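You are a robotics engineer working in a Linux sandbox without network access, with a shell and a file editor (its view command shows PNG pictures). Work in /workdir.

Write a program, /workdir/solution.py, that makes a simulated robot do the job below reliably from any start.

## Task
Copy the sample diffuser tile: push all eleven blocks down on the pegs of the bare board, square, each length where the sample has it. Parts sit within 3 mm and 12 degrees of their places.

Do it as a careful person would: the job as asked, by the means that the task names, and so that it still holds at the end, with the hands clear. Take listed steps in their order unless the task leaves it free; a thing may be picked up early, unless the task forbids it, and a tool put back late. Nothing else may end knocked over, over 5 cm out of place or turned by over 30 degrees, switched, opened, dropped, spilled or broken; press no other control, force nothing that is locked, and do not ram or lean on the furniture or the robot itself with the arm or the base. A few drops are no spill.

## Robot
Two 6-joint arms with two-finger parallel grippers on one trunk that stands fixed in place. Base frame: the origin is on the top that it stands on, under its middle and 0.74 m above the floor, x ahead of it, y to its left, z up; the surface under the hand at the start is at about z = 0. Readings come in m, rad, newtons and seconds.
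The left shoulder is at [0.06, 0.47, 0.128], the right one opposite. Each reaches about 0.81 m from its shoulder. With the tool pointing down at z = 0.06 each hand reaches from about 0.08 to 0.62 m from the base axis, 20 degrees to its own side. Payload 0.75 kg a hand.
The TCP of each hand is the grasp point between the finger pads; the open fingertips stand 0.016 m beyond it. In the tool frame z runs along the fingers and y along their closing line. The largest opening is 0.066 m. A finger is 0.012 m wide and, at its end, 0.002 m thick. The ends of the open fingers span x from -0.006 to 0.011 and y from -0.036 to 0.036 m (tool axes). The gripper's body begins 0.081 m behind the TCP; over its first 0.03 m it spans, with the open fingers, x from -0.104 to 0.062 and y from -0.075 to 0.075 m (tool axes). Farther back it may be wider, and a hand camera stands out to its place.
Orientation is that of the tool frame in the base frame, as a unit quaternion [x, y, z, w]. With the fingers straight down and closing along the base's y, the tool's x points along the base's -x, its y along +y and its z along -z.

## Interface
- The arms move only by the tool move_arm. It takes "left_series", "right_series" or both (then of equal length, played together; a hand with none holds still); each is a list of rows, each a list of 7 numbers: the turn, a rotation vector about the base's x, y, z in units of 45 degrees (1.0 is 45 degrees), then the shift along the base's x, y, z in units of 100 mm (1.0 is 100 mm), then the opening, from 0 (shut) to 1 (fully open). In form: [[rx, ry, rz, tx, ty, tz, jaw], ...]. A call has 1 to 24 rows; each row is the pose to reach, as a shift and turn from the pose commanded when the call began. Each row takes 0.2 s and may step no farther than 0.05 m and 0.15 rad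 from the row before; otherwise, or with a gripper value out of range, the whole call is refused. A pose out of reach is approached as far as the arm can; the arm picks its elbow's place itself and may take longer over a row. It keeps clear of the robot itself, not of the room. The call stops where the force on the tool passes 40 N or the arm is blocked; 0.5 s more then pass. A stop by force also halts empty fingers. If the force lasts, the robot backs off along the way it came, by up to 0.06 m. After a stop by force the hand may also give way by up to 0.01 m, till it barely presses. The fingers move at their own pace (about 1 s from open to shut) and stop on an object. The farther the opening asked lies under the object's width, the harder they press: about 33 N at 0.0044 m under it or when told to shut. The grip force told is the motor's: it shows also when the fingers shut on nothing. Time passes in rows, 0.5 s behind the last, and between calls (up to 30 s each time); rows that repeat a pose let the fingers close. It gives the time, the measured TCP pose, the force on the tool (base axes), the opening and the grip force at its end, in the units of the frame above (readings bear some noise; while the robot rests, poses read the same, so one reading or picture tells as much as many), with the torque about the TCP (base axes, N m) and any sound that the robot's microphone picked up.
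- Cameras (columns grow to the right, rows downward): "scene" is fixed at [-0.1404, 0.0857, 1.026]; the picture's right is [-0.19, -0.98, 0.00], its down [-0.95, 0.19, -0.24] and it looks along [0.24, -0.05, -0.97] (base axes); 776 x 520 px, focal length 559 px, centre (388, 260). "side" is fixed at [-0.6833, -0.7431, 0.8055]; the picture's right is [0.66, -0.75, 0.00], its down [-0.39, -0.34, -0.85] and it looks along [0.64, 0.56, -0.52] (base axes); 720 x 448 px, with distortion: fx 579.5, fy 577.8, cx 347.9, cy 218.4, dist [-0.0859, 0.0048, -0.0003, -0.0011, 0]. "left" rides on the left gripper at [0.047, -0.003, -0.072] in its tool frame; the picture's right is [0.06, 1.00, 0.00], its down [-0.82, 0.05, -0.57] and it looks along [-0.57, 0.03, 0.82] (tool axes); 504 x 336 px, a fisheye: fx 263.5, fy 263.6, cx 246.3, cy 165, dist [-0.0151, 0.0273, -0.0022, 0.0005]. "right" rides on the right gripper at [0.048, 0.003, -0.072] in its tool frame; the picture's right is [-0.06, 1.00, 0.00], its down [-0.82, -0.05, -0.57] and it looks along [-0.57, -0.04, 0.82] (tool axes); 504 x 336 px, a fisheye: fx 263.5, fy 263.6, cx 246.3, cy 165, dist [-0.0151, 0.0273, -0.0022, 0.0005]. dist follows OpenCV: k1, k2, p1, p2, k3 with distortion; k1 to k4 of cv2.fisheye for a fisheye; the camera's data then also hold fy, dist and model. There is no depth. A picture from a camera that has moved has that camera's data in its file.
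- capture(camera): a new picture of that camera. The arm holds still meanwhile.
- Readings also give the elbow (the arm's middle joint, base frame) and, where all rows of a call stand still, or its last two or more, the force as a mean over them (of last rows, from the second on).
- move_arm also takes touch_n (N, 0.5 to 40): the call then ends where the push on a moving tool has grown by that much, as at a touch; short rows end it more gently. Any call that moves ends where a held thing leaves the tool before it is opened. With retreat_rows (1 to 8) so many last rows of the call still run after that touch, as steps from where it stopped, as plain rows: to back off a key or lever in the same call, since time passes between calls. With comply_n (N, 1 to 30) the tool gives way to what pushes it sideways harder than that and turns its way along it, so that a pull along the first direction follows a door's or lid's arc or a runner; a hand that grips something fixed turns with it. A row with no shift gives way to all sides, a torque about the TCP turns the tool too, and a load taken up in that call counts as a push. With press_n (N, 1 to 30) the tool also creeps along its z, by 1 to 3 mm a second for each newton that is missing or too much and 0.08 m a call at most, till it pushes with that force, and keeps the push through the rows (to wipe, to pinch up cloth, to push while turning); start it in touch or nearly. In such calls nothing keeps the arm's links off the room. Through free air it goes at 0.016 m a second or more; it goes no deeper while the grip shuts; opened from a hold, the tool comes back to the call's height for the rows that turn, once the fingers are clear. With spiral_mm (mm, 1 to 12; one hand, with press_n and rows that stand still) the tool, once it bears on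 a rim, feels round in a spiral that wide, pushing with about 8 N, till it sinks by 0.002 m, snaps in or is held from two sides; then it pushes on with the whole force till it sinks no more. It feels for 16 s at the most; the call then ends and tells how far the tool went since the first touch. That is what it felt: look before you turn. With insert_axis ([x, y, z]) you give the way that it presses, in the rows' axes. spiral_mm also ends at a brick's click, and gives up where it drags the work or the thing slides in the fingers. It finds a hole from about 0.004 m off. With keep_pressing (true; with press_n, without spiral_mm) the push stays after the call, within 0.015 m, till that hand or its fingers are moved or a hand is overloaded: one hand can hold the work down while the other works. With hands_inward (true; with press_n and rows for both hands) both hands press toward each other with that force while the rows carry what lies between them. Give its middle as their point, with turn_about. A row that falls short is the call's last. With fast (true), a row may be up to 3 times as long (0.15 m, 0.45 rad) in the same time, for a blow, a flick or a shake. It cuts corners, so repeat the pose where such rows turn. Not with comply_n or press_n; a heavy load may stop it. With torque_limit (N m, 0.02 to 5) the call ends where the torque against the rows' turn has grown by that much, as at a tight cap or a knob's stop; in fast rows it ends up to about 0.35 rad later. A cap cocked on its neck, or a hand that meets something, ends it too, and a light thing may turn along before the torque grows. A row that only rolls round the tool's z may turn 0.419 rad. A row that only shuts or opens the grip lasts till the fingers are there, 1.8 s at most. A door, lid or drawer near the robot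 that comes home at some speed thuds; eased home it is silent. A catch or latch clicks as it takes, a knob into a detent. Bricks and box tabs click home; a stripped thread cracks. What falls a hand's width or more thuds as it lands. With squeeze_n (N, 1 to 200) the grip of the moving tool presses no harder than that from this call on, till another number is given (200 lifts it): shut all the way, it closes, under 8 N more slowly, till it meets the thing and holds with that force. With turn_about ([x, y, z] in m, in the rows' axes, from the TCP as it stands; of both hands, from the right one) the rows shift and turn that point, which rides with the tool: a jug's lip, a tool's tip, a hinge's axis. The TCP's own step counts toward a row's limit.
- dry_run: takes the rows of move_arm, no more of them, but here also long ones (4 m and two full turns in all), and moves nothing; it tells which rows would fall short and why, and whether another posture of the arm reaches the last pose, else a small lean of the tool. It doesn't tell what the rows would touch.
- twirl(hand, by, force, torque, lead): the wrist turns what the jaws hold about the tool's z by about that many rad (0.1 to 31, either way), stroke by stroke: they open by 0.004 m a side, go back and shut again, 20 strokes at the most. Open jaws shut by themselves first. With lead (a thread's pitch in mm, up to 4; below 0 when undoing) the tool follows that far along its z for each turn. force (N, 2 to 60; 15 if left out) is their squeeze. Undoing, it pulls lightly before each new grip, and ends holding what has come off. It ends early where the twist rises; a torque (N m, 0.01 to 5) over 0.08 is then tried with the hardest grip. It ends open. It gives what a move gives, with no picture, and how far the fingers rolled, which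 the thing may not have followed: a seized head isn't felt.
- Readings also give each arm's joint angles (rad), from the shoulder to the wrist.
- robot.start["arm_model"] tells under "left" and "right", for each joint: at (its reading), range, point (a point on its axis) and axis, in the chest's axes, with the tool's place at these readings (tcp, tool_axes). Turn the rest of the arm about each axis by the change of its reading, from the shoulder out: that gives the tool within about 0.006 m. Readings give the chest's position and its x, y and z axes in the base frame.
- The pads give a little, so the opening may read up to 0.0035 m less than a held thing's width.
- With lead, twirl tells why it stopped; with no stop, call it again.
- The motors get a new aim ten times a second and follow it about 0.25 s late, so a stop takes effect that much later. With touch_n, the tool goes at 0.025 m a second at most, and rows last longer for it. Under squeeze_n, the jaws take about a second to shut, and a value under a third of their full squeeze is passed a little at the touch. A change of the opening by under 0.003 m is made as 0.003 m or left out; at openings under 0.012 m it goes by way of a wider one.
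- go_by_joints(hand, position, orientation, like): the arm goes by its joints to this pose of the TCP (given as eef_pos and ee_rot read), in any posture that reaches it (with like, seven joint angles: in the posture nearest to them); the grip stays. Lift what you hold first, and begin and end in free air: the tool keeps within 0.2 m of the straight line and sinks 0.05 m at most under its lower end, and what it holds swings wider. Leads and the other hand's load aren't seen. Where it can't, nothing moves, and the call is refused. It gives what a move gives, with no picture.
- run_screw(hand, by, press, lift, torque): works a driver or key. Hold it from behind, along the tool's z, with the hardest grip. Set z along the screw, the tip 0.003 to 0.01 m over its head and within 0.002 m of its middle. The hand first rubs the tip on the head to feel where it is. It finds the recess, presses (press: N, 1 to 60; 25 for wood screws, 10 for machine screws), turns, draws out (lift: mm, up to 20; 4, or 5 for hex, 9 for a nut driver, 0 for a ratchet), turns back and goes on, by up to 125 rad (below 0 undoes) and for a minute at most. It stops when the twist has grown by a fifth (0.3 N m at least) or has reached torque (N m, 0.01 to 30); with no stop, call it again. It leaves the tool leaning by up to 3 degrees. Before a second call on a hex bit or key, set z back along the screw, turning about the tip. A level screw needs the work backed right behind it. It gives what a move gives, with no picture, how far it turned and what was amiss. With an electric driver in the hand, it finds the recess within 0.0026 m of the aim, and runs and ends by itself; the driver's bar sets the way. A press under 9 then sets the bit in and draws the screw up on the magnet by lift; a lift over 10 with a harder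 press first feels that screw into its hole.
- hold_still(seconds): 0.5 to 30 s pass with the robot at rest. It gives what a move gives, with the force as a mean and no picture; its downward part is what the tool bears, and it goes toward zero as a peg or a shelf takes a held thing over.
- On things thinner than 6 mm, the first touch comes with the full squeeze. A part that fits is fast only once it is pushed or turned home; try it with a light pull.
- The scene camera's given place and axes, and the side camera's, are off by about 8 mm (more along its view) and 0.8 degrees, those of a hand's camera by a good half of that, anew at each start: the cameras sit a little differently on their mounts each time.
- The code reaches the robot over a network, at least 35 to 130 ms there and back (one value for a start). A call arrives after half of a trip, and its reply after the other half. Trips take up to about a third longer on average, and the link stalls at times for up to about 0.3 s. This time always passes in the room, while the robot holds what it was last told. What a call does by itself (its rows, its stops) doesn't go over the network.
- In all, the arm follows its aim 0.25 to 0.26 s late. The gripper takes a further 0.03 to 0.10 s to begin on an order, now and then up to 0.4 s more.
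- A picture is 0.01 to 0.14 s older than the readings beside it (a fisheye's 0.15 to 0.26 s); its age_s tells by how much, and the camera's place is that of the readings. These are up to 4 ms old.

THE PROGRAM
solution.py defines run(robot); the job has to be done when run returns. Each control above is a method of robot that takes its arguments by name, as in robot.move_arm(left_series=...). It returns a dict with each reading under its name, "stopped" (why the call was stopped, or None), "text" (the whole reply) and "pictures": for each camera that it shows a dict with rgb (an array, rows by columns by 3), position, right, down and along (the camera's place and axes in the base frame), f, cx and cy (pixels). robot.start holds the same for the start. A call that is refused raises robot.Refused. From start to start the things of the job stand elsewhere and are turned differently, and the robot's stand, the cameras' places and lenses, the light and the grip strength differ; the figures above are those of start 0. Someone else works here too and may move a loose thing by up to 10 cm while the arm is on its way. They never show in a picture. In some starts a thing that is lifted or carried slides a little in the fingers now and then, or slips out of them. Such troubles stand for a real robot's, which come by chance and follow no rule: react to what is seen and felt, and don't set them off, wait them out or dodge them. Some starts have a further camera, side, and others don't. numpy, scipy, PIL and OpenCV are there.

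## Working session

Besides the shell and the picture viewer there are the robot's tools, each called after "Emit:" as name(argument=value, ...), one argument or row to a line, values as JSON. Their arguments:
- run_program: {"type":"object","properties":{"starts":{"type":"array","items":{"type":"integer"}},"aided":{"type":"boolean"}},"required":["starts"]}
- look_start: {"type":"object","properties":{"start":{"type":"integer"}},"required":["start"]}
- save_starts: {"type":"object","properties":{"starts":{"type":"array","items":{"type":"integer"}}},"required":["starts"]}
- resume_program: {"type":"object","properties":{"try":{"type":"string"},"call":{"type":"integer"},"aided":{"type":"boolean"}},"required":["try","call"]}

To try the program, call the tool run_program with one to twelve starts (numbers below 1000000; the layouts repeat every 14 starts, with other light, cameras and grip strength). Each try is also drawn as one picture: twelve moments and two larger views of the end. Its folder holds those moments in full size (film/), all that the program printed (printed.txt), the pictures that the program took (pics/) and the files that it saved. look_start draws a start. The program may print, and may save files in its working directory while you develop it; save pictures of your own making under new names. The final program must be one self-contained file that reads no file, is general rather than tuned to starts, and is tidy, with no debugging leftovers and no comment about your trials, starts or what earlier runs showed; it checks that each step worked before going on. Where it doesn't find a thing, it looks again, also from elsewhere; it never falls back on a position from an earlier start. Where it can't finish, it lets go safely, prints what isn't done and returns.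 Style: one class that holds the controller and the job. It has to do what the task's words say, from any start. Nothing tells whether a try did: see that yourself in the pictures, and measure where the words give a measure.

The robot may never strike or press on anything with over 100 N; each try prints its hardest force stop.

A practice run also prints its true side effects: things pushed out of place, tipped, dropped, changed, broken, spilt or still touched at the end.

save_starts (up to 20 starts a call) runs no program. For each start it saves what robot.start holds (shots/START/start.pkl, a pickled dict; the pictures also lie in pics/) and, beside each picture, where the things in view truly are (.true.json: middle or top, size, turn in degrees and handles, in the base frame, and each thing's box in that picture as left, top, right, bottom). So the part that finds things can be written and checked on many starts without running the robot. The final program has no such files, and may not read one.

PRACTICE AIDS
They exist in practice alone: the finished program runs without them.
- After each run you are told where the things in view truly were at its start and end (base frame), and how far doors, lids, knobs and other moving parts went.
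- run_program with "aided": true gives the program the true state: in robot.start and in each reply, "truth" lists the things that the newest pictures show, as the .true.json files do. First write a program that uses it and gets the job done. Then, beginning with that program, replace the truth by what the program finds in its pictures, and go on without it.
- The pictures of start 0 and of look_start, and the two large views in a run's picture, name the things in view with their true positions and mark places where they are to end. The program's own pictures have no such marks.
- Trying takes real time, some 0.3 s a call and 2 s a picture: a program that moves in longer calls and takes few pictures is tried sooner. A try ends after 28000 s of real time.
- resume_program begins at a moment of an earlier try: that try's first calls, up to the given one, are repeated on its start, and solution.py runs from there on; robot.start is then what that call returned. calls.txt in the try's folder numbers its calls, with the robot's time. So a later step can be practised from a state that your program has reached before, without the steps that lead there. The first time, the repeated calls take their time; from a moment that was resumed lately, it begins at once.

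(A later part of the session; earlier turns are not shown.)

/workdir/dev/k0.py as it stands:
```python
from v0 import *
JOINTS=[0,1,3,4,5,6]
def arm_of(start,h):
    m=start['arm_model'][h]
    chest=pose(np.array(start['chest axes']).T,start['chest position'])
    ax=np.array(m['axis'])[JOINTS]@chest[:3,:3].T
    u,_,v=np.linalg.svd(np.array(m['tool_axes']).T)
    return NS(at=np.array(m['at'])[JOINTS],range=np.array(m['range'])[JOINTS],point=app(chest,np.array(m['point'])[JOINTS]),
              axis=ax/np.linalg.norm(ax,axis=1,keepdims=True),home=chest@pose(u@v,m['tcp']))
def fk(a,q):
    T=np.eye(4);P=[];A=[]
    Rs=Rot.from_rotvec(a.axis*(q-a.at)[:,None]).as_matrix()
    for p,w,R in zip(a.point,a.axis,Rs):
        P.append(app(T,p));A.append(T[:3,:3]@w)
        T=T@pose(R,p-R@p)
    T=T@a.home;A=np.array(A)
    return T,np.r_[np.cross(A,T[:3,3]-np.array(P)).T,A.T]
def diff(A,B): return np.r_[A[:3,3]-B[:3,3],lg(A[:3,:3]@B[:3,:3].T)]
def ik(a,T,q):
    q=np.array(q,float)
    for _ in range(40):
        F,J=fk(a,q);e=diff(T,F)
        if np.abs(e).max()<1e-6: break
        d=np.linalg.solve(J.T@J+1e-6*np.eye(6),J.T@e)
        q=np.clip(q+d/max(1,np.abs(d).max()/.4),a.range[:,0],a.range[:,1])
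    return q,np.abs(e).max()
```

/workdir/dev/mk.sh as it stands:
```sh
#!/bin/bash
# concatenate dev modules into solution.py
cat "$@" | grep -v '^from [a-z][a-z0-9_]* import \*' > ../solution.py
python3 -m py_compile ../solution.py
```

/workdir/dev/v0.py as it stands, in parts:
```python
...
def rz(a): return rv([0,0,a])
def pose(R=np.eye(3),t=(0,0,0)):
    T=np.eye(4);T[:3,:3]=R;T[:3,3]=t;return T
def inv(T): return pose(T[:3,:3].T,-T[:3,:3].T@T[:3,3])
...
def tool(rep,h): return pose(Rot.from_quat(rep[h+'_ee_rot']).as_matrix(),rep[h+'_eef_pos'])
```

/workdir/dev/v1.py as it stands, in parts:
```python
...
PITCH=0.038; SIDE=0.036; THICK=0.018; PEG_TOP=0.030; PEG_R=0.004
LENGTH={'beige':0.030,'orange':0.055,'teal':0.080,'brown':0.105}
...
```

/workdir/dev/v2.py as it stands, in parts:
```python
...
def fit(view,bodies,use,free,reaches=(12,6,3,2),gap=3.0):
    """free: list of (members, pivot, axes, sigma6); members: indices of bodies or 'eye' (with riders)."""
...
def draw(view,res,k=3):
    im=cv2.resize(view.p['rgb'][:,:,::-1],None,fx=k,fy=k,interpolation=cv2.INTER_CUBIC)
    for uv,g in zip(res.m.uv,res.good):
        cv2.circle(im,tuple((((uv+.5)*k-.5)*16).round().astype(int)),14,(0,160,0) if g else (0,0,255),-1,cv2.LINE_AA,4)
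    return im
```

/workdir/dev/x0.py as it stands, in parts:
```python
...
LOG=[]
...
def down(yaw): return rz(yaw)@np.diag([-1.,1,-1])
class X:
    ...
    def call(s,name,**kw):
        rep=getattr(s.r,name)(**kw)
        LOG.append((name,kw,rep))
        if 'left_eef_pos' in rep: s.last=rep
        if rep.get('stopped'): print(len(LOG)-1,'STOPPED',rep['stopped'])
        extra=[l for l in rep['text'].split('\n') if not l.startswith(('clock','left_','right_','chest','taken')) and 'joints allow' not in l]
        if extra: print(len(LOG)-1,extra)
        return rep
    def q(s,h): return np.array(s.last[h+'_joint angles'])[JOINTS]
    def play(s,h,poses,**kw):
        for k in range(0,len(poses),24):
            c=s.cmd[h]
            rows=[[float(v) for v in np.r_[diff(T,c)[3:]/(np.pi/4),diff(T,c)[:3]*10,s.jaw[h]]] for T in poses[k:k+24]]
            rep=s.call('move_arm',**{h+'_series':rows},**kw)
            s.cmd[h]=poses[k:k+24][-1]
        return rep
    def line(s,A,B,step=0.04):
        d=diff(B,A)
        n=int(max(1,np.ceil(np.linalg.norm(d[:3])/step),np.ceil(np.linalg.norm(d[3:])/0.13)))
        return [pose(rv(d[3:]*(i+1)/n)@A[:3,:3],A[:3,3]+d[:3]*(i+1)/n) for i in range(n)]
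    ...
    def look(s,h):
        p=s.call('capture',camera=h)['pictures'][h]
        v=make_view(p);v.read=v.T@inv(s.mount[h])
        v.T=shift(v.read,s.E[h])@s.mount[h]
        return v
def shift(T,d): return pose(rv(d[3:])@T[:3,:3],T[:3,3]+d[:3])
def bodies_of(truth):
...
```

View /workdir/tmp/a.png

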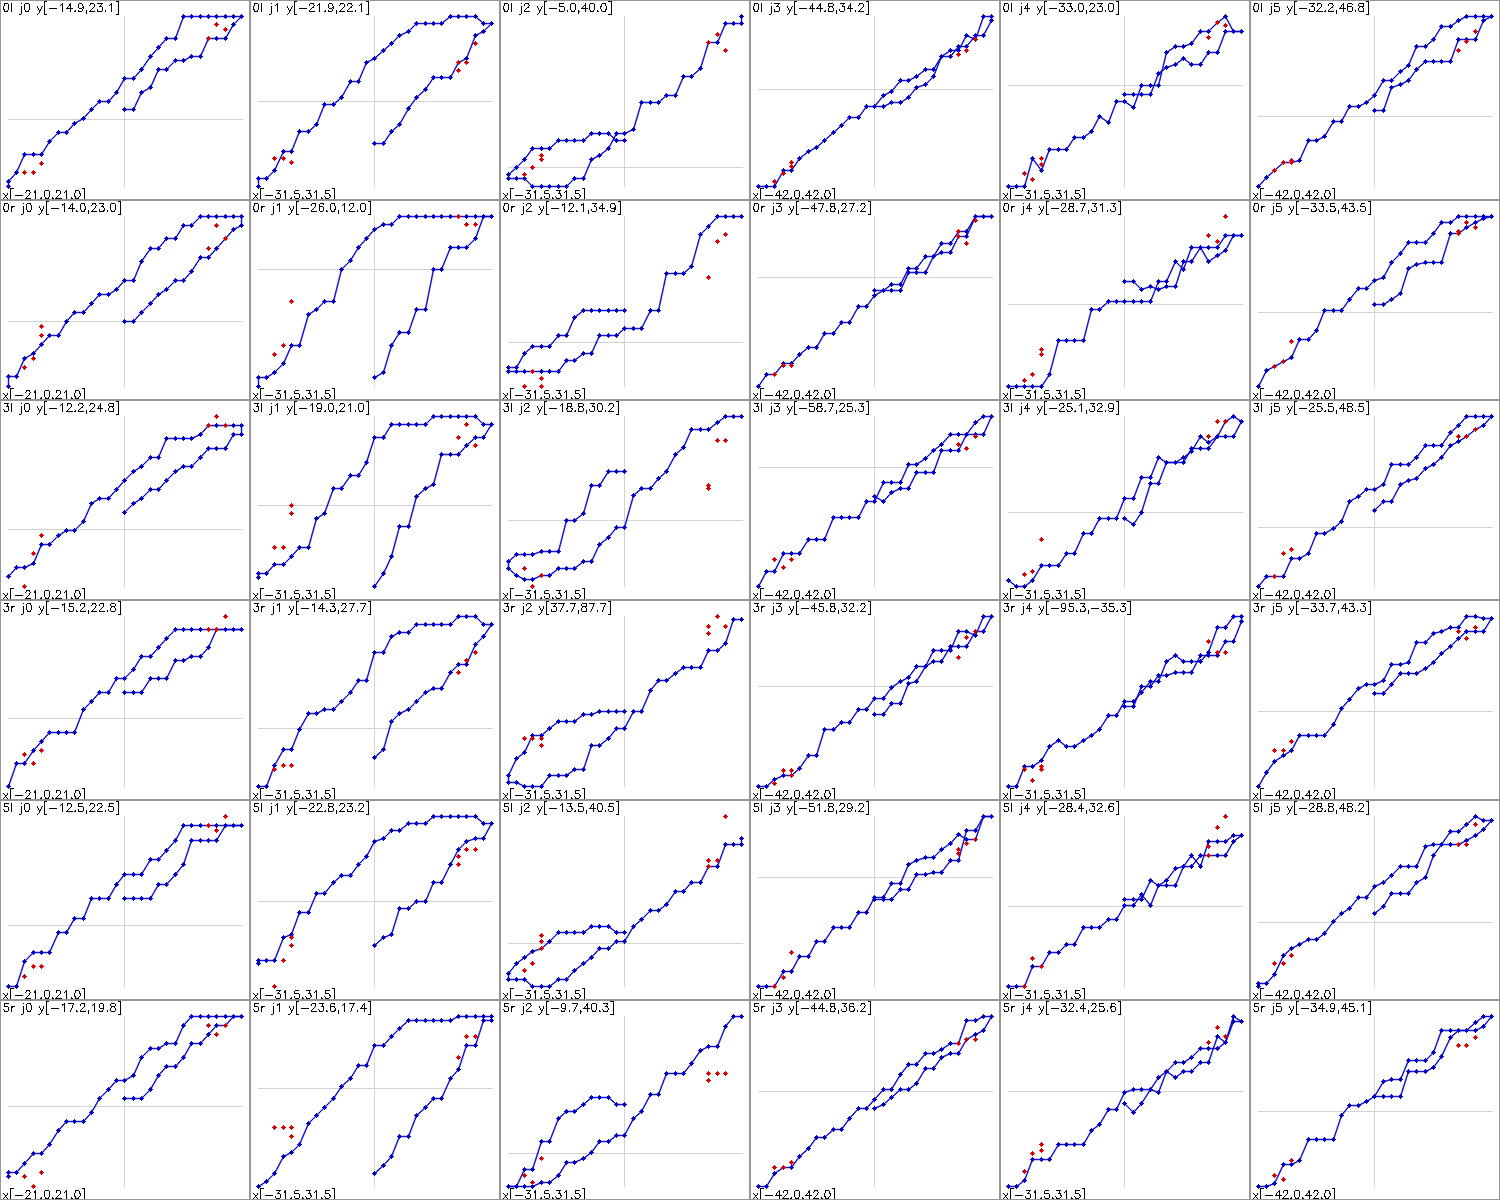

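```bash
cd /workdir/dev; cat >> x0.py <<'E'
PLAY=np.array([3.5,8,9,1.5,2,4])*1e-3
class Y(X):
    def __init__(s,robot):
        super().__init__(robot); s.u={h:np.zeros(6) for h in s.jaw}
    def read(s,h): return tool(s.last,h)
    def true(s,h): return shift(s.read(h),s.E[h])
    def step(s,h,T,comp=True,hold=1,stepl=0.04,**kw):
        a=s.arm[h];q=s.q(h)
        d=diff(T,s.true(h))
        qa,_=ik(a,s.read(h),q);qb,_=ik(a,shift(s.read(h),d),qa)
        dq=qb-qa
        ex=(np.tanh(dq/0.001)*PLAY-s.u[h])*np.minimum(1,np.abs(dq)/0.001) if comp else np.zeros(6)
        J=fk(a,qb)[1]
        rep=s.play(h,s.line(s.cmd[h],shift(s.cmd[h],d+J@ex),stepl)+[shift(s.cmd[h],d+J@ex)]*hold,**kw)
        qc,_=ik(a,s.read(h),qb)
        s.u[h]=np.clip(s.u[h]+dq+ex-(qc-qa),-PLAY,PLAY)
        return rep
    def servo(s,h,T,tol=0.0007,n=8,tip=0.0):
        for i in range(n):
            e=diff(s.true(h)@pose(t=(0,0,tip)),T@pose(t=(0,0,tip)))
            if i: print('     servo',e*U)
            if np.hypot(*e[:2])<tol and abs(e[2])<0.002 and np.linalg.norm(e[3:])<0.012: break
            s.step(h,T)
    def locate(s,h,B,use,reaches=(30,15,8,4,2),held=None):
        v=s.look(h)
        free=[(['eye'],v.read[:3,3],np.eye(3),np.r_[[.01]*3,[.06]*3])]
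        if held is not None:
            held.T=v.T@held.incam; k=len(B);B=B+[held];use=use+[k]
            free=[(['eye',k],)+free[0][1:],([k],v.T@inv(s.mount[h])[:,3][:4],np.eye(3),np.r_[[.004]*3,[.06]*3])]
            free[1]=(free[1][0],free[1][1][:3])+free[1][2:]
        res=fit(v,B,use,free,reaches=reaches)
        s.E[h]=diff(v.T@inv(s.mount[h]),v.read)
        if held is not None: held.incam=inv(v.T)@held.T
        print('  look',len(LOG)-1,'E',s.E[h]*U,{k:(int(a),int(b)) for k,(a,b) in res.share.items()},round(res.rms,2))
        cv2.imwrite(f'fit{len(LOG)-1:03d}.png',draw(v,res,2))
        return v
E
cat > x3.py <<'E'
def run(robot):
    x=Y(robot)
    try:
        B=bodies_of(robot.start['truth'])
        for h in ('right','left'):
            T=x.cmd[h].copy();T[2,3]=0.26;x.play(h,x.line(x.cmd[h],T))
            T=pose(down(0),(0.2,.3 if h=='left' else -.3,.26));x.play(h,x.line(x.cmd[h],T))
        h='left'
        x.step(h,B[0].T@pose(down(0),(-.02,0.03,0.2)))
        x.step(h,B[0].T@pose(down(0),(-.02,0.03,0.13)))
        x.locate(h,B,[0],(40,20,10,5,3,2))
        x.step(h,B[0].T@pose(down(0),(-.02,0.03,0.2)))
        for kind,cell,offs in (('beige',(-1,.5),(0.003,0.002,0.001,0)),('brown',(0,.5),(0.0,))):
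            k=max((i for i,b in enumerate(B) if i and b.kind==kind),key=lambda i:B[i].T[1,3]-B[i].T[0,3]*.5)
            b=B[k];L=LENGTH[kind]
            yaw=(np.arctan2(b.T[1,0],b.T[0,0])+np.pi/4)%(np.pi/2)-np.pi/4
            if kind=='brown': yaw-=np.pi/2*(b.T[0,3]<0.08)
            G=pose(down(yaw),(*b.T[:2,3],L-0.001))
            up=lambda T,z:pose(t=(0,0,z))@T
            x.step(h,up(G,0.21-L));x.step(h,up(G,0.08));x.locate(h,B,[k])
            x.servo(h,up(G,0.035),0.002,3);x.locate(h,B,[k],(10,5,3,2))
            x.servo(h,G,0.001,4);v=x.locate(h,B,[k],(10,5,3,2))
            b.incam=inv(v.T)@b.T
            x.jaw[h]=0.;x.play(h,[x.cmd[h]]*3);print('grip',x.last[h+'_gripper_width'],x.last[h+'_grip_force'],x.last[h+'_contact_force'])
            B.pop(k)
            x.step(h,up(G,0.22-L))
            v=x.look(h);b.T=v.T@b.incam
            res=fit(v,[b],[0],[([0],(v.T@inv(x.mount[h]))[:3,3],np.eye(3),np.r_[[.004]*3,[.06]*3])],reaches=(20,10,5,3,2))
            cv2.imwrite(f'fit{len(LOG)-1:03d}.png',draw(v,res,2))
            b.incam=inv(v.T)@b.T;print('inhand change',res.x*U,'bottom in tool',(x.mount[h]@b.incam)[:3,3]*1000)
            rel=inv(B[0].T)@b.T
            def goal(z,dx=0.):
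                yw=round(np.arctan2(rel[1,0],rel[0,0])/(np.pi/2))*np.pi/2
                if kind=='brown' and b.turn: yw+=np.pi/2
                return B[0].T@pose(rz(yw),(cell[0]*PITCH,cell[1]*PITCH+dx,z))@inv(x.mount[h]@b.incam)
            b.turn=yaw<-1
            x.step(h,goal(0.2-L));x.step(h,goal(0.06));x.locate(h,B,[0],(20,10,5,3,2),held=b)
            for dx in offs:
                print('offset',dx)
                x.servo(h,goal(0.05,dx),0.001,3,L);x.locate(h,B,[0],(6,3,2),held=b)
                x.servo(h,goal(0.034,dx),0.0005,8,L);x.locate(h,B,[0],(6,3,2),held=b)
                def report():
                    r=inv(B[0].T@pose(t=(cell[0]*PITCH,cell[1]*PITCH,THICK)))@b.T
                    print('   block rel',r[:3,3]*1000,'tilt',r[:2,2]*57.3,'yaw %.2f'%((np.degrees(np.arctan2(r[1,0],r[0,0]))+45)%90-45),'F',x.last[h+'_contact_force'],x.last[h+'_moment'],'read',x.read(h)[:3,3]*1000,'inhand',(x.mount[h]@b.incam)[:3,3]*1000,x.last[h+'_gripper_width'])
                    return r
                report()
                c0=x.cmd[h]
                for i in range(12 if dx else 22):
                    rep=x.play(h,[up(x.cmd[h],-0.003)]*2)
                    x.locate(h,B,[0],(6,3,2),held=b);r=report()
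                    if rep['stopped']: break
                if r[2,3]<0.004: break
                x.play(h,x.line(x.cmd[h],up(c0,0.015),0.01))
            x.jaw[h]=0.75;x.play(h,[x.cmd[h]]*4)
            x.play(h,x.line(x.cmd[h],up(c0,0.03),0.01))
            x.jaw[h]=1.
            x.step(h,up(x.true(h),0.05))
            B.append(b)
            x.locate(h,B,[0,len(B)-1],(10,5,3,2))
            x.call('capture',camera='scene')
            x.step(h,up(x.true(h),0.06))
    finally:
        pickle.dump(LOG,open('log.pkl','wb'))
E
./mk.sh v0.py v1.py v2.py k0.py x0.py x3.py
```

```text
(no output)
```

Emit:
run_program(
  starts=[12],
  aided=true,
)

```text
start 12: the program ran to its end; ended at 140 s after 173 calls; force stops 4, the hardest at 67 N; side effects: none; picture: runs/006_start12/film.png
truly, at the start (base frame, m): pegged diffuser board middle [0.149, -0.01, 0.015], turned -103.0 degrees; medium diffuser block middle [0.049, 0.17, 0.028], turned -104.0 degrees; short diffuser block middle [-0.01, -0.325, 0.015], turned -109.0 degrees; long diffuser block middle [0.021, -0.123, 0.04], turned -86.0 degrees; short diffuser block middle [0.123, 0.308, 0.015], turned -69.0 degrees; short diffuser block middle [0.202, -0.301, 0.015], turned -139.0 degrees; extra long diffuser block middle [0.113, 0.162, 0.053], turned -90.0 degrees; long diffuser block middle [0.149, 0.232, 0.04], turned -93.0 degrees; long diffuser block middle [0.126, -0.246, 0.04], turned -103.0 degrees; short diffuser block middle [0.173, 0.166, 0.015], turned -48.0 degrees; extra long diffuser block middle [0.29, -0.247, 0.053], turned -99.0 degrees; medium diffuser block middle [0.059, -0.235, 0.028], turned -114.0 degrees; sample diffuser tile middle [0.446, 0.011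, 0.062], turned -60.0 degrees; sample sign middle [0.41, -0.275, 0.107], turned -92.0 degrees; offcuts carton middle [0.5, 0.408, 0.06], turned -86.0 degrees
truly, at the end (base frame, m): pegged diffuser board middle [0.149, 0.026, 0.015], turned -103.0 degrees; medium diffuser block middle [0.049, 0.17, 0.028], turned -104.0 degrees; short diffuser block middle [-0.01, -0.325, 0.015], turned -109.0 degrees; long diffuser block middle [0.021, -0.123, 0.04], turned -86.0 degrees; short diffuser block middle [0.178, 0.372, 0.015], turned -72.0 degrees; short diffuser block middle [0.202, -0.301, 0.015], turned -139.0 degrees; extra long diffuser block middle [0.113, 0.162, 0.053], turned -90.0 degrees; long diffuser block middle [0.134, 0.23, 0.04], turned -83.0 degrees; long diffuser block middle [0.126, -0.246, 0.04], turned -103.0 degrees; short diffuser block middle [0.173, 0.166, 0.015], turned -48.0 degrees; extra long diffuser block middle [0.29, -0.247, 0.053], turned -99.0 degrees; medium diffuser block middle [0.059, -0.235, 0.028], turned -114.0 degrees; sample sign middle [0.41, -0.275, 0.107], turned -92.0 degrees; sample diffuser tile middle [0.446, 0.011, 0.062], turned -60.0 degrees
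24.    -3.03 -42.84] tilt [6.36 9.65] yaw -8.85 F [-0.4, -0.1, 1.1] [0.06, -0.02, 0.02] read [171.9  42.5  67.8] inhand [ -5.34  -5.16 107.22] 0.0
154 ['stops so far: 4, the hardest at 67 N']
  look 155 E [ 11.71 -23.9   11.4   -2.77  -4.66   1.64] {0: (89, 161), 11: (5, 147)} 0.28
   block rel [ 27.76  -5.92 -46.95] tilt [ 5.79 10.65] yaw -10.05 F [-0.2, -0.4, 1.3] [0.03, -0.02, 0.02] read [172.1  42.   65.2] inhand [ -6.64  -7.34 107.51] 0.0
156 ['stops so far: 4, the hardest at 67 N']
  look 157 E [ 14.29 -25.16  11.43  -2.52  -4.74   1.71] {0: (87, 162), 11: (5, 143)} 0.3
   block rel [ 32.49  -5.99 -50.95] tilt [ 4.78 10.81] yaw -8.59 F [-0.8, -0.5, 1.2] [0.06, 0.0, 0.02] read [171.8  42.7  61.7] inhand [ -8.85  -7.64 107.51] 0.0
158 ['stops so far: 4, the hardest at 67 N']
  look 159 E [ 17.3  -25.51  10.44  -3.03  -4.18   1.28] {0: (85, 163), 11: (7, 142)} 0.3
   block rel [ 35.68  -7.88 -54.96] tilt [ 4.86 11.57] yaw -8.80 F [0.4, -0.2, -0.2] [0.01, -0.02, 0.01] read [172.1  41.9  58.7] inhand [ -9.71  -8.41 107.77] 0.0
160 ['stops so far: 4, the hardest at 67 N']
  look 161 E [ 17.92 -26.48  11.08  -2.37  -4.72   1.64] {0: (84, 166), 11: (6, 137)} 0.29
   block rel [ 38.42  -9.78 -58.39] tilt [ 4.26 12.19] yaw -9.31 F [-0.2, -0.8, 0.2] [0.04, 0.01, 0.01] read [172.3  42.1  55.7] inhand [-10.75 -10.83 108.97] 0.0
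162 ['stops so far: 4, the hardest at 67 N']
  look 163 E [ 17.19 -29.1   11.95  -1.09  -6.     2.63] {0: (78, 168), 11: (5, 136)} 0.3
   block rel [ 41.97 -10.36 -60.43] tilt [ 2.45 10.67] yaw -7.07 F [-1.0, -0.5, 1.9] [0.06, 0.03, 0.04] read [172.1  41.5  53. ] inhand [-12.24 -11.11 108.83] 0.0
164 ['stops so far: 4, the hardest at 67 N']
  look 165 E [ 16.45 -31.38  13.31   0.18  -7.33   3.62] {0: (82, 169), 11: (7, 133)} 0.31
   block rel [ 43.2   -7.6  -62.33] tilt [1.68 7.63] yaw -6.55 F [0.7, -0.7, 0.5] [0.08, 0.0, 0.02] read [172.3  41.1  49.3] inhand [-10.83  -8.34 107.85] 0.0
166 ['stops so far: 4, the hardest at 67 N']
  look 167 E [ 18.13 -32.66  13.7    0.86  -7.6    3.89] {0: (84, 171), 11: (4, 132)} 0.32
   block rel [ 44.66  -5.87 -66.35] tilt [2.52 6.58] yaw -7.04 F [-0.8, -1.4, 0.3] [0.08, 0.0, 0.01] read [172.4  41.7  46.6] inhand [-10.48  -7.44 109.42] 0.0
168 ['stops so far: 4, the hardest at 67 N']
169 ['stops so far: 4, the hardest at 67 N']
170 ['stops so far: 4, the hardest at 67 N']
  look 171 E [ 15.31 -32.84  21.6    0.59  -8.73   2.48] {0: (9, 95), 11: (0, 60)} 0.45
173 ['stops so far: 4, the hardest at 67 N']
```

```bash
cd /workdir; cat $(ls -d runs/* | tail -1)/printed.txt
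```

```text
1 ['right hand out of reach, approached as far as the arm can: row 2 (row 2: the arm is stretched; short by 0.016 m and 0.0 rad)']
  look 7 E [-41.38  -4.65  24.84  -4.32  -8.2   -1.92] {0: (107, 278)} 0.27
  look 11 E [-36.49   4.48  32.62  -5.62  -7.68   1.3 ] {4: (24, 93)} 0.36
     servo [-0.69  1.18 -0.38  0.4  -0.58  0.47]
     servo [-0.99  0.68 -1.58  0.56 -0.01 -0.24]
  look 14 E [-38.     4.5   32.3   -5.32  -7.78   0.84] {4: (0, 137)} 0.36
15 STOPPED stopped in row 2 (left hand): the force on the tool passed its limit at 60 N (the readings are from after the stop); the commanded pose is now the measured one
15 ['stops so far: 1, the hardest at 60 N', 'stopped in row 2 (left hand): the force on the tool passed its limit at 60 N (the readings are from after the stop); the commanded pose is now the measured one']
     servo [-0.6  -1.7  25.8   0.11 -0.29 -0.86]
16 STOPPED stopped in row 2 (left hand): the force on the tool passed its limit at 50 N (the readings are from after the stop); the commanded pose is now the measured one
16 ['stops so far: 2, the hardest at 60 N', 'stopped in row 2 (left hand): the force on the tool passed its limit at 50 N (the readings are from after the stop); the commanded pose is now the measured one']
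     servo [-0.1  -2.1  25.5  -0.15 -0.7  -0.97]
17 STOPPED stopped in row 2 (left hand): the force on the tool passed its limit at 57 N (the readings are from after the stop); the commanded pose is now the measured one
17 ['stops so far: 3, the hardest at 60 N', 'stopped in row 2 (left hand): the force on the tool passed its limit at 57 N (the readings are from after the stop); the commanded pose is now the measured one']
     servo [ 0.5  -2.7  25.   -0.75 -1.18 -1.24]
18 STOPPED stopped in row 2 (left hand): the force on the tool passed its limit at 67 N (the readings are from after the stop); the commanded pose is now the measured one
18 ['stops so far: 4, the hardest at 67 N', 'stopped in row 2 (left hand): the force on the tool passed its limit at 67 N (the readings are from after the stop); the commanded pose is now the measured one']
  look 19 E [-40.41   3.98  33.22  -4.86  -7.87   1.72] {4: (0, 145)} 0.37
20 ['stops so far: 4, the hardest at 67 N']
grip 0.0 23.8 [0.7, -1.0, -1.0]
21 ['stops so far: 4, the hardest at 67 N']
inhand change [[-2.02  2.57  1.94  1.91  3.35  0.44]] bottom in tool [ 0.23 10.54 52.11]
23 ['stops so far: 4, the hardest at 67 N']
24 ['stops so far: 4, the hardest at 67 N']
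  look 25 E [-41.76   3.35  42.66  -4.88  -6.71  -0.37] {0: (31, 326), 11: (30, 147)} 0.48
offset 0.003
26 ['stops so far: 4, the hardest at 67 N']
     servo [ 0.15  0.93 -0.9  -0.38  0.24  0.06]
  look 27 E [-40.18   4.46  40.49  -5.12  -6.53  -0.38] {0: (34, 353), 11: (26, 146)} 0.47
28 ['stops so far: 4, the hardest at 67 N']
     servo [ 2.08  0.81 -1.28 -0.11  0.21  0.18]
29 ['stops so far: 4, the hardest at 67 N']
     servo [-0.85  0.89 -2.3   0.24  0.04 -0.14]
30 ['stops so far: 4, the hardest at 67 N']
     servo [-0.12  0.46 -2.19  0.2  -0.16  0.24]
31 ['stops so far: 4, the hardest at 67 N']
     servo [-0.68  0.37 -1.79  0.21 -0.05  0.23]
32 ['stops so far: 4, the hardest at 67 N']
     servo [-0.59  0.02 -1.49  0.11 -0.07 -0.13]
33 ['stops so far: 4, the hardest at 67 N']
     servo [-0.2  -0.13 -1.08  0.   -0.06 -0.25]
  look 34 E [-39.54   5.32  41.54  -4.74  -5.9   -0.19] {0: (35, 373), 11: (28, 142)} 0.48
   block rel [ 0.7   4.47 12.44] tilt [ 2.58 -0.86] yaw 3.20 F [-0.3, -1.4, -2.2] [-0.02, -0.02, 0.02] read [150.8   8.   44.8] inhand [-5.52 14.36 54.77] 0.0
35 ['stops so far: 4, the hardest at 67 N']
  look 36 E [-39.13   6.45  41.01  -5.06  -5.94  -0.05] {0: (31, 374), 11: (29, 143)} 0.51
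   block rel [ 0.16  3.2  12.99] tilt [4.36 1.08] yaw 2.49 F [-1.0, -0.4, -0.2] [0.01, -0.03, 0.05] read [150.4   7.   45.1] inhand [-4.62 13.43 54.2 ] 0.0
37 ['stops so far: 4, the hardest at 67 N']
  look 38 E [-40.35   6.22  40.71  -4.88  -6.74  -0.15] {0: (28, 373), 11: (25, 142)} 0.5
   block rel [-0.01  1.32 13.35] tilt [3.38 1.01] yaw 2.06 F [0.5, -1.8, 0.0] [0.06, 0.02, 0.01] read [150.9   5.9  45.1] inhand [-4.15 13.31 53.65] 0.0
39 ['stops so far: 4, the hardest at 67 N']
  look 40 E [-39.23   4.69  42.28  -4.27  -6.03  -0.91] {0: (35, 375), 11: (32, 145)} 0.49
   block rel [ 0.6  -0.81 15.21] tilt [5.15 1.57] yaw -0.05 F [0.5, -3.2, 0.3] [0.06, -0.01, 0.01] read [151.1   5.1  44.9] inhand [-3.51 12.6  52.99] 0.0
41 ['stops so far: 4, the hardest at 67 N']
  look 42 E [-39.71   5.73  41.15  -5.48  -6.21  -0.64] {0: (28, 375), 11: (24, 146)} 0.54
   block rel [ 0.43 -2.59 14.19] tilt [6.55 2.84] yaw 2.80 F [0.3, -1.3, 1.0] [0.04, 0.0, -0.02] read [151.4   3.9  44.9] inhand [-2.56 12.38 52.8 ] 0.0
43 ['stops so far: 4, the hardest at 67 N']
  look 44 E [-41.98   6.26  40.57  -5.61  -8.1   -0.25] {0: (31, 379), 11: (24, 143)} 0.54
   block rel [ 2.01 -2.41  9.04] tilt [2.1  3.32] yaw 1.18 F [0.8, -0.7, 0.2] [0.02, -0.04, 0.0] read [151.4   4.3  42.5] inhand [-5.02 12.19 55.1 ] 0.0
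45 ['stops so far: 4, the hardest at 67 N']
  look 46 E [-42.58   4.79  39.36  -5.59  -8.45  -0.24] {0: (35, 383), 11: (30, 139)} 0.5
   block rel [ 4.86 -4.26  4.32] tilt [0.51 1.47] yaw -1.01 F [-0.1, -0.3, 0.2] [0.06, -0.02, -0.01] read [151.6   3.   41.6] inhand [-6.78 13.29 57.86] 0.0
47 ['stops so far: 4, the hardest at 67 N']
  look 48 E [-42.01   3.56  38.28  -4.85  -8.24  -0.31] {0: (31, 390), 11: (31, 140)} 0.55
   block rel [ 4.67 -3.98  3.18] tilt [ 0.54 -0.14] yaw -0.24 F [0.0, -0.7, 0.8] [0.06, -0.03, 0.01] read [151.6   3.4  39.4] inhand [-6.25 13.76 55.43] 0.0
49 ['stops so far: 4, the hardest at 67 N']
  look 50 E [-41.55   1.74  37.23  -4.06  -8.05   0.02] {0: (40, 394), 11: (19, 141)} 0.58
   block rel [ 5.25 -3.7   0.86] tilt [ 2.23 -2.62] yaw -2.85 F [-0.4, 0.7, 6.6] [0.11, 0.01, 0.01] read [151.6   3.7  38.1] inhand [-6.64 14.7  55.67] 0.0
51 ['stops so far: 4, the hardest at 67 N']
  look 52 E [-41.03   0.41  38.84  -2.81  -7.23  -0.54] {0: (43, 394), 11: (28, 146)} 0.52
   block rel [ 4.57 -4.1   5.18] tilt [ 3.81 -5.35] yaw -4.44 F [-0.3, 1.1, 12.2] [0.09, -0.02, 0.03] read [151.9   3.1  38. ] inhand [-5.88 15.16 52.72] 0.0
53 ['stops so far: 4, the hardest at 67 N']
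  look 54 E [-42.85  -2.31  38.1   -1.33  -7.99   0.25] {0: (37, 394), 11: (29, 142)} 0.54
   block rel [ 5.27 -6.07  3.19] tilt [ 2.29 -7.39] yaw -4.10 F [-0.7, 2.5, 14.0] [0.09, -0.04, 0.02] read [151.9   2.1  37.9] inhand [-7.06 15.67 54.08] 0.0
55 ['stops so far: 4, the hardest at 67 N']
  look 56 E [-42.62  -1.96  38.97  -0.61  -7.47   0.33] {0: (35, 394), 11: (34, 141)} 0.53
   block rel [ 5.21 -6.51  3.79] tilt [ 3.48 -7.29] yaw -4.21 F [-0.7, 3.8, 16.7] [0.15, -0.06, -0.03] read [152.    1.2  37.9] inhand [-6.98 15.51 54.45] 0.0
57 ['stops so far: 4, the hardest at 67 N']
  look 58 E [-42.93  -3.05  39.77   0.7   -7.28   0.06] {0: (32, 393), 11: (33, 141)} 0.52
   block rel [ 5.45 -5.68  4.56] tilt [ 3.28 -8.91] yaw -4.35 F [-0.7, 4.2, 18.3] [0.14, -0.03, 0.05] read [152.1   0.5  38. ] inhand [-7.18 17.42 54.28] 0.0
59 ['stops so far: 4, the hardest at 67 N']
offset 0.002
60 ['stops so far: 4, the hardest at 67 N']
     servo [ 1.89 -0.14  2.83 -0.43 -0.78 -1.3 ]
61 ['stops so far: 4, the hardest at 67 N']
     servo [-0.53 -0.81  3.13 -0.63  0.19  0.2 ]
62 ['stops so far: 4, the hardest at 67 N']
  look 63 E [-47.64  -1.45  39.57   0.46  -9.74  -0.46] {0: (23, 333), 11: (25, 139)} 0.54
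64 ['stops so far: 4, the hardest at 67 N']
     servo [-0.37  0.01  0.97 -0.07 -0.01  0.31]
  look 65 E [-43.82  -0.48  42.18  -0.1   -8.02  -0.37] {0: (41, 357), 11: (24, 142)} 0.53
   block rel [-0.67  3.05 21.39] tilt [4.   1.18] yaw -1.40 F [-0.8, 2.9, 1.0] [-0.02, -0.03, 0.02] read [151.6  15.4  51.7] inhand [-6.23 17.24 52.57] 0.0
66 ['stops so far: 4, the hardest at 67 N']
  look 67 E [-43.92  -1.89  45.09   0.82  -7.58  -0.38] {0: (37, 355), 11: (29, 144)} 0.53
   block rel [-1.24  2.1  24.22] tilt [ 5.31 -1.02] yaw -0.98 F [0.1, 1.3, 0.5] [0.01, -0.01, -0.03] read [151.8  14.3  50.7] inhand [-5.4  17.52 51.52] 0.0
68 ['stops so far: 4, the hardest at 67 N']
  look 69 E [-44.19  -4.33  48.01   1.56  -7.3   -0.32] {0: (36, 356), 11: (23, 142)} 0.52
   block rel [ 1.2  -1.06 22.32] tilt [ 3.13 -1.87] yaw 0.59 F [-0.1, 1.3, 0.3] [0.06, 0.0, 0.0] read [152.1  13.2  47.5] inhand [-7.38 17.48 53.21] 0.0
70 ['stops so far: 4, the hardest at 67 N']
  look 71 E [-43.01  -2.82  48.15   0.77  -6.77  -0.16] {0: (35, 359), 11: (28, 140)} 0.54
   block rel [ 3.51 -1.78 20.53] tilt [ 1.27 -0.74] yaw 2.48 F [0.1, 0.1, 1.7] [0.05, -0.01, -0.02] read [152.6  11.6  46.9] inhand [-8.06 18.1  54.19] 0.0
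72 ['stops so far: 4, the hardest at 67 N']
  look 73 E [-41.71  -4.48  47.49   1.91  -6.2   -0.31] {0: (37, 366), 11: (28, 137)} 0.5
   block rel [ 5.76 -3.7  14.66] tilt [ 2.42 -0.12] yaw 4.00 F [0.5, -0.7, 0.6] [0.04, 0.02, 0.04] read [153.   11.   44.1] inhand [-9.22 17.71 56.97] 0.0
74 ['stops so far: 4, the hardest at 67 N']
  look 75 E [-40.69  -1.7   48.16   1.03  -5.2   -0.2 ] {0: (39, 369), 11: (31, 136)} 0.5
   block rel [ 7.13 -3.16  8.94] tilt [3.85 3.02] yaw 6.19 F [-1.0, -0.3, 2.3] [0.0, -0.01, 0.03] read [153.1  10.6  41.8] inhand [-10.46  17.48  60.56] 0.0
76 ['stops so far: 4, the hardest at 67 N']
  look 77 E [-38.65   3.49  48.01  -0.78  -4.12  -0.2 ] {0: (32, 371), 11: (26, 132)} 0.52
   block rel [ 6.98 -1.03  8.01] tilt [4.74 5.86] yaw 5.75 F [-0.3, -0.2, 3.7] [0.05, -0.01, 0.02] read [153.1   9.8  40.6] inhand [-9.99 17.3  60.21] 0.0
78 ['stops so far: 4, the hardest at 67 N']
  look 79 E [-39.74   6.36  44.12  -3.08  -5.26  -0.21] {0: (46, 377), 11: (23, 131)} 0.51
   block rel [ 8.92 -2.57  1.03] tilt [2.08 9.38] yaw 5.09 F [-0.2, -1.3, 6.8] [0.02, -0.05, 0.04] read [153.3   8.8  39.3] inhand [-11.34  17.06  61.88] 0.0
80 ['stops so far: 4, the hardest at 67 N']
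  look 81 E [-39.18   8.15  43.06  -3.93  -5.31  -0.39] {0: (38, 380), 11: (28, 111)} 0.53
   block rel [ 9.9  -3.97 -1.7 ] tilt [ 2.44 10.64] yaw 5.22 F [-1.4, -0.5, 7.2] [0.06, 0.0, 0.0] read [153.5   8.   38.2] inhand [-11.59  15.85  63.07] 0.0
82 ['stops so far: 4, the hardest at 67 N']
  look 83 E [-38.43   8.62  43.25  -3.68  -4.91  -0.3 ] {0: (31, 382), 11: (28, 113)} 0.55
   block rel [11.04 -3.38 -2.7 ] tilt [1.95 9.72] yaw 5.77 F [-1.7, 0.2, 12.6] [0.08, 0.03, -0.03] read [153.3   7.2  37.2] inhand [-12.43  16.67  63.45] 0.0
84 ['stops so far: 4, the hardest at 67 N']
  look 85 E [-38.56   9.19  42.74  -4.15  -5.13  -0.36] {0: (37, 381), 11: (26, 110)} 0.52
   block rel [12.22 -3.72 -4.  ] tilt [0.78 9.61] yaw 5.70 F [-1.2, 3.3, 15.4] [0.09, -0.02, -0.02] read [153.3   7.2  37. ] inhand [-13.37  16.62  64.22] 0.0
86 ['stops so far: 4, the hardest at 67 N']
  look 87 E [-38.79   9.48  42.82  -4.12  -5.09  -0.46] {0: (35, 380), 11: (28, 109)} 0.53
   block rel [11.61 -3.84 -3.61] tilt [ 1.54 10.18] yaw 5.22 F [-1.2, 5.0, 19.0] [0.14, 0.0, 0.01] read [153.8   6.5  37.3] inhand [-12.58  16.62  63.73] 0.0
88 ['stops so far: 4, the hardest at 67 N']
  look 89 E [-39.39   8.79  43.    -3.56  -4.94  -0.7 ] {0: (33, 384), 11: (34, 108)} 0.5
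   block rel [12.67 -6.22 -4.09] tilt [ 0.75 11.03] yaw 4.70 F [-1.2, 4.6, 21.5] [0.15, -0.02, 0.02] read [153.8   5.5  37.1] inhand [-13.4   15.97  64.4 ] 0.0
90 ['stops so far: 4, the hardest at 67 N']
91 ['stops so far: 4, the hardest at 67 N']
92 ['stops so far: 4, the hardest at 67 N']
  look 93 E [-48.95   1.55  47.78  -4.7   -8.26   2.95] {0: (53, 261), 11: (7, 78)} 0.37
95 ['stops so far: 4, the hardest at 67 N']
96 ['stops so far: 4, the hardest at 67 N']
97 ['stops so far: 4, the hardest at 67 N']
  look 98 E [-42.65   1.24  51.95  -4.56 -10.04   0.48] {5: (16, 98)} 0.24
99 ['stops so far: 4, the hardest at 67 N']
     servo [ 1.05  0.34 -0.85 -0.15  0.16 -0.46]
  look 100 E [-41.18  -1.64  48.55  -3.98 -10.64  -1.7 ] {5: (30, 148)} 0.25
101 ['stops so far: 4, the hardest at 67 N']
     servo [ 0.62  0.96 -1.05 -0.14  0.36 -0.47]
102 ['stops so far: 4, the hardest at 67 N']
     servo [ 1.32  1.16 -0.45  0.01  0.16  0.36]
103 ['stops so far: 4, the hardest at 67 N']
     servo [ 0.62  0.06 -0.85 -0.08 -0.31  0.02]
  look 104 E [-42.25  -2.95  51.62  -4.43 -10.75  -0.21] {5: (8, 191)} 0.47
105 ['stops so far: 4, the hardest at 67 N']
grip 0.0 23.5 [-0.4, 1.1, -0.4]
106 ['stops so far: 4, the hardest at 67 N']
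inhand change [[ 0.92 -1.08  2.22  0.64  0.02  0.34]] bottom in tool [ -0.83   2.68 103.86]
108 ['stops so far: 4, the hardest at 67 N']
109 ['stops so far: 4, the hardest at 67 N']
  look 110 E [-29.72 -29.72  38.97   2.55 -11.84   3.12] {0: (61, 113), 11: (3, 197)} 0.44
offset 0.0
111 ['stops so far: 4, the hardest at 67 N']
     servo [-0.94  2.57  1.92  1.    0.1  -1.55]
112 ['stops so far: 4, the hardest at 67 N']
     servo [ 0.53 -1.59  1.45 -0.41  0.07 -0.31]
113 ['stops so far: 4, the hardest at 67 N']
  look 114 E [-24.82 -33.53  30.22   4.05 -11.04   3.77] {0: (46, 120), 11: (5, 183)} 0.31
115 ['stops so far: 4, the hardest at 67 N']
     servo [-0.37  1.44  0.35  0.5   0.22  0.24]
116 ['stops so far: 4, the hardest at 67 N']
     servo [ 1.19 -0.14 -0.04  0.02 -0.2   0.06]
117 ['stops so far: 4, the hardest at 67 N']
     servo [ 0.39  0.36 -0.74  0.02 -0.2   0.06]
118 ['stops so far: 4, the hardest at 67 N']
     servo [-0.99 -0.46 -0.55 -0.14  0.07 -0.42]
119 ['stops so far: 4, the hardest at 67 N']
     servo [-0.78 -0.8  -0.15 -0.16  0.06 -0.19]
120 ['stops so far: 4, the hardest at 67 N']
     servo [-1.25  0.    0.84  0.05  0.15  0.06]
121 ['stops so far: 4, the hardest at 67 N']
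     servo [-0.1   0.68  0.96  0.14 -0.09  0.08]
122 ['stops so far: 4, the hardest at 67 N']
  look 123 E [-23.47 -39.08  30.3    5.82 -10.57   3.17] {0: (50, 126), 11: (5, 172)} 0.26
   block rel [ 0.6  -0.84 16.05] tilt [ 1.44 -2.07] yaw -1.07 F [1.3, -0.3, 0.4] [0.04, 0.01, 0.02] read [171.1  43.7 108.5] inhand [ -4.87  -0.29 104.81] 0.0
124 ['stops so far: 4, the hardest at 67 N']
  look 125 E [-19.94 -43.    29.6    7.24  -8.39   1.68] {0: (61, 129), 11: (6, 176)} 0.26
   block rel [ 1.89 -5.73 15.27] tilt [ 3.51 -2.26] yaw -1.51 F [0.8, -0.8, 0.2] [0.06, 0.0, 0.02] read [171.6  42.8 108. ] inhand [ -5.4   -2.39 104.43] 0.0
126 ['stops so far: 4, the hardest at 67 N']
  look 127 E [-19.42 -44.72  30.14   7.91  -8.41   1.58] {0: (59, 128), 11: (4, 176)} 0.24
   block rel [ 2.91 -6.59 13.87] tilt [ 4.04 -2.73] yaw -0.39 F [-0.6, -0.3, 1.3] [0.06, 0.0, 0.03] read [171.5  42.  107. ] inhand [ -5.18  -1.76 105.08] 0.0
128 ['stops so far: 4, the hardest at 67 N']
  look 129 E [-18.27 -43.68  29.56   7.68  -7.93   1.33] {0: (57, 131), 11: (2, 178)} 0.25
   block rel [ 1.48 -6.24 11.9 ] tilt [ 5.21 -1.99] yaw -1.81 F [0.0, -1.0, 1.0] [0.06, 0.01, -0.02] read [171.6  42.1 104.7] inhand [ -3.72  -2.16 104.29] 0.0
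130 ['stops so far: 4, the hardest at 67 N']
  look 131 E [-14.43 -43.68  27.55   7.71  -5.91   0.19] {0: (58, 135), 11: (5, 173)} 0.28
   block rel [ 1.54 -7.43  5.9 ] tilt [ 7.76 -0.2 ] yaw -2.91 F [1.0, 0.1, 1.8] [0.05, -0.03, -0.01] read [171.4  43.  102. ] inhand [ -4.35  -4.03 105.49] 0.0
132 ['stops so far: 4, the hardest at 67 N']
  look 133 E [-10.29 -41.07  25.66   6.62  -4.54  -0.5 ] {0: (59, 137), 11: (3, 177)} 0.28
   block rel [-0.38 -7.56  2.62] tilt [10.12  1.28] yaw -4.24 F [0.1, -0.6, 1.1] [0.04, -0.01, -0.01] read [171.6  42.6  98.5] inhand [ -0.77  -5.41 104.  ] 0.0
134 ['stops so far: 4, the hardest at 67 N']
  look 135 E [-12.62 -35.86  24.69   4.7   -5.55   0.5 ] {0: (61, 140), 11: (6, 175)} 0.29
   block rel [-0.54 -6.27 -2.02] tilt [8.89 2.77] yaw -3.26 F [-0.1, -1.0, 1.1] [0.04, 0.0, -0.01] read [171.7  42.2  94.8] inhand [ -0.72  -5.13 103.88] 0.0
136 ['stops so far: 4, the hardest at 67 N']
  look 137 E [ -9.72 -35.16  24.16   4.44  -5.15   0.26] {0: (62, 143), 11: (3, 167)} 0.28
   block rel [-0.38 -3.77 -4.71] tilt [9.99 1.95] yaw -3.97 F [0.0, -0.8, 0.8] [0.02, 0.05, 0.01] read [171.6  42.6  92.4] inhand [  0.38  -3.74 103.69] 0.0
138 ['stops so far: 4, the hardest at 67 N']
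  look 139 E [ -6.2  -31.56  21.74   2.72  -4.46   0.15] {0: (61, 145), 11: (8, 160)} 0.28
   block rel [  3.74  -2.8  -11.72] tilt [9.43 3.55] yaw -4.75 F [-0.5, -1.1, 1.3] [0.01, -0.02, 0.0] read [172.   41.8  88.9] inhand [ -1.06  -3.21 104.76] 0.0
140 ['stops so far: 4, the hardest at 67 N']
  look 141 E [ -5.35 -25.55  19.46   0.38  -4.35   0.52] {0: (67, 149), 11: (10, 161)} 0.27
   block rel [  5.6   -0.01 -16.93] tilt [8.04 5.21] yaw -5.56 F [-0.4, 0.0, 1.0] [0.03, -0.01, 0.05] read [171.6  42.2  86.3] inhand [ -2.75  -2.21 105.32] 0.0
142 ['stops so far: 4, the hardest at 67 N']
  look 143 E [ -2.72 -22.79  17.05  -1.3   -4.53   1.04] {0: (71, 151), 11: (7, 159)} 0.29
   block rel [  6.36  -1.21 -21.54] tilt [8.55 8.18] yaw -6.49 F [-0.6, -1.8, 1.0] [0.02, 0.04, 0.01] read [171.7  42.7  82.1] inhand [ -0.71  -4.65 104.26] 0.0
144 ['stops so far: 4, the hardest at 67 N']
  look 145 E [  1.72 -19.58  13.2   -3.44  -4.3    1.38] {0: (80, 152), 11: (7, 162)} 0.29
   block rel [ 13.03  -1.02 -26.31] tilt [ 6.88 10.26] yaw -6.04 F [0.6, -0.4, 1.5] [0.06, -0.01, 0.0] read [172.   42.4  80.8] inhand [ -3.14  -4.11 104.06] 0.0
146 ['stops so far: 4, the hardest at 67 N']
  look 147 E [  5.68 -19.58  12.18  -3.83  -3.69   0.94] {0: (80, 151), 11: (8, 164)} 0.28
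   block rel [ 14.88  -1.36 -29.63] tilt [ 7.78 11.  ] yaw -6.36 F [0.0, -0.2, 1.5] [0.08, -0.02, 0.0] read [171.8  42.2  77.5] inhand [ -2.1   -4.68 103.5 ] 0.0
148 ['stops so far: 4, the hardest at 67 N']
  look 149 E [  6.39 -20.15  11.85  -3.8   -4.15   1.35] {0: (81, 154), 11: (9, 158)} 0.26
   block rel [ 18.52  -3.45 -34.46] tilt [ 6.85 11.55] yaw -6.45 F [-0.5, -0.7, 0.9] [0.01, 0.02, 0.01] read [172.1  42.1  74.5] inhand [ -4.07  -6.08 104.87] 0.0
150 ['stops so far: 4, the hardest at 67 N']
  look 151 E [  7.8  -22.12  12.23  -3.12  -4.34   1.42] {0: (87, 156), 11: (6, 153)} 0.29
   block rel [ 20.74  -2.65 -39.09] tilt [7.15 9.77] yaw -8.02 F [-0.1, -0.3, 1.3] [0.04, 0.0, -0.01] read [172.2  41.9  71.1] inhand [ -3.88  -4.45 106.24] 0.0
152 ['stops so far: 4, the hardest at 67 N']
  look 153 E [  8.92 -23.26  13.09  -2.72  -4.87   1.79] {0: (91, 159), 11: (6, 151)} 0.28
   block rel [ 24.    -3.03 -42.84] tilt [6.36 9.65] yaw -8.85 F [-0.4, -0.1, 1.1] [0.06, -0.02, 0.02] read [171.9  42.5  67.8] inhand [ -5.34  -5.16 107.22] 0.0
154 ['stops so far: 4, the hardest at 67 N']
  look 155 E [ 11.71 -23.9   11.4   -2.77  -4.66   1.64] {0: (89, 161), 11: (5, 147)} 0.28
   block rel [ 27.76  -5.92 -46.95] tilt [ 5.79 10.65] yaw -10.05 F [-0.2, -0.4, 1.3] [0.03, -0.02, 0.02] read [172.1  42.   65.2] inhand [ -6.64  -7.34 107.51] 0.0
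156 ['stops so far: 4, the hardest at 67 N']
  look 157 E [ 14.29 -25.16  11.43  -2.52  -4.74   1.71] {0: (87, 162), 11: (5, 143)} 0.3
   block rel [ 32.49  -5.99 -50.95] tilt [ 4.78 10.81] yaw -8.59 F [-0.8, -0.5, 1.2] [0.06, 0.0, 0.02] read [171.8  42.7  61.7] inhand [ -8.85  -7.64 107.51] 0.0
158 ['stops so far: 4, the hardest at 67 N']
  look 159 E [ 17.3  -25.51  10.44  -3.03  -4.18   1.28] {0: (85, 163), 11: (7, 142)} 0.3
   block rel [ 35.68  -7.88 -54.96] tilt [ 4.86 11.57] yaw -8.80 F [0.4, -0.2, -0.2] [0.01, -0.02, 0.01] read [172.1  41.9  58.7] inhand [ -9.71  -8.41 107.77] 0.0
160 ['stops so far: 4, the hardest at 67 N']
  look 161 E [ 17.92 -26.48  11.08  -2.37  -4.72   1.64] {0: (84, 166), 11: (6, 137)} 0.29
   block rel [ 38.42  -9.78 -58.39] tilt [ 4.26 12.19] yaw -9.31 F [-0.2, -0.8, 0.2] [0.04, 0.01, 0.01] read [172.3  42.1  55.7] inhand [-10.75 -10.83 108.97] 0.0
162 ['stops so far: 4, the hardest at 67 N']
  look 163 E [ 17.19 -29.1   11.95  -1.09  -6.     2.63] {0: (78, 168), 11: (5, 136)} 0.3
   block rel [ 41.97 -10.36 -60.43] tilt [ 2.45 10.67] yaw -7.07 F [-1.0, -0.5, 1.9] [0.06, 0.03, 0.04] read [172.1  41.5  53. ] inhand [-12.24 -11.11 108.83] 0.0
164 ['stops so far: 4, the hardest at 67 N']
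  look 165 E [ 16.45 -31.38  13.31   0.18  -7.33   3.62] {0: (82, 169), 11: (7, 133)} 0.31
   block rel [ 43.2   -7.6  -62.33] tilt [1.68 7.63] yaw -6.55 F [0.7, -0.7, 0.5] [0.08, 0.0, 0.02] read [172.3  41.1  49.3] inhand [-10.83  -8.34 107.85] 0.0
166 ['stops so far: 4, the hardest at 67 N']
  look 167 E [ 18.13 -32.66  13.7    0.86  -7.6    3.89] {0: (84, 171), 11: (4, 132)} 0.32
   block rel [ 44.66  -5.87 -66.35] tilt [2.52 6.58] yaw -7.04 F [-0.8, -1.4, 0.3] [0.08, 0.0, 0.01] read [172.4  41.7  46.6] inhand [-10.48  -7.44 109.42] 0.0
168 ['stops so far: 4, the hardest at 67 N']
169 ['stops so far: 4, the hardest at 67 N']
170 ['stops so far: 4, the hardest at 67 N']
  look 171 E [ 15.31 -32.84  21.6    0.59  -8.73   2.48] {0: (9, 95), 11: (0, 60)} 0.45
173 ['stops so far: 4, the hardest at 67 N']
```

```bash
cd /workdir/dev; cat > moves.py <<'E'
import pickle,sys,numpy as np
L=pickle.load(open(sys.argv[1]+'/log.pkl','rb'))
prev={}
for i,(n,k,r) in enumerate(L):
    for t in r.get('truth',[]):
        key=t['name'];c=np.array(t['centre'])
        old=prev.setdefault(key,[])
        if i and old and min(np.linalg.norm(c-o) for o in old)>0.004: print(i,n,key,t['centre'],t['yaw'],t['tilt'])
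        old.append(c)
E
python3 moves.py ../runs/006_start12 | head; head -8 ../runs/006_start12/calls.txt
```

```text
10 move_arm short diffuser block [0.162, 0.353, 0.015] -73.0 0
12 move_arm short diffuser block [0.178, 0.372, 0.015] -72.0 0
12 move_arm long diffuser block [0.135, 0.226, 0.04] -87.0 0
90 move_arm pegged diffuser board [0.152, 0.005, 0.015] -103.0 0
91 move_arm pegged diffuser board [0.149, 0.026, 0.015] -103.0 0
1 1.0 s move_arm
2 3.4 s move_arm
3 4.2 s move_arm
4 5.5 s move_arm
5 8.0 s move_arm
6 9.2 s move_arm
7 9.2 s capture
8 10.6 s move_arm
```

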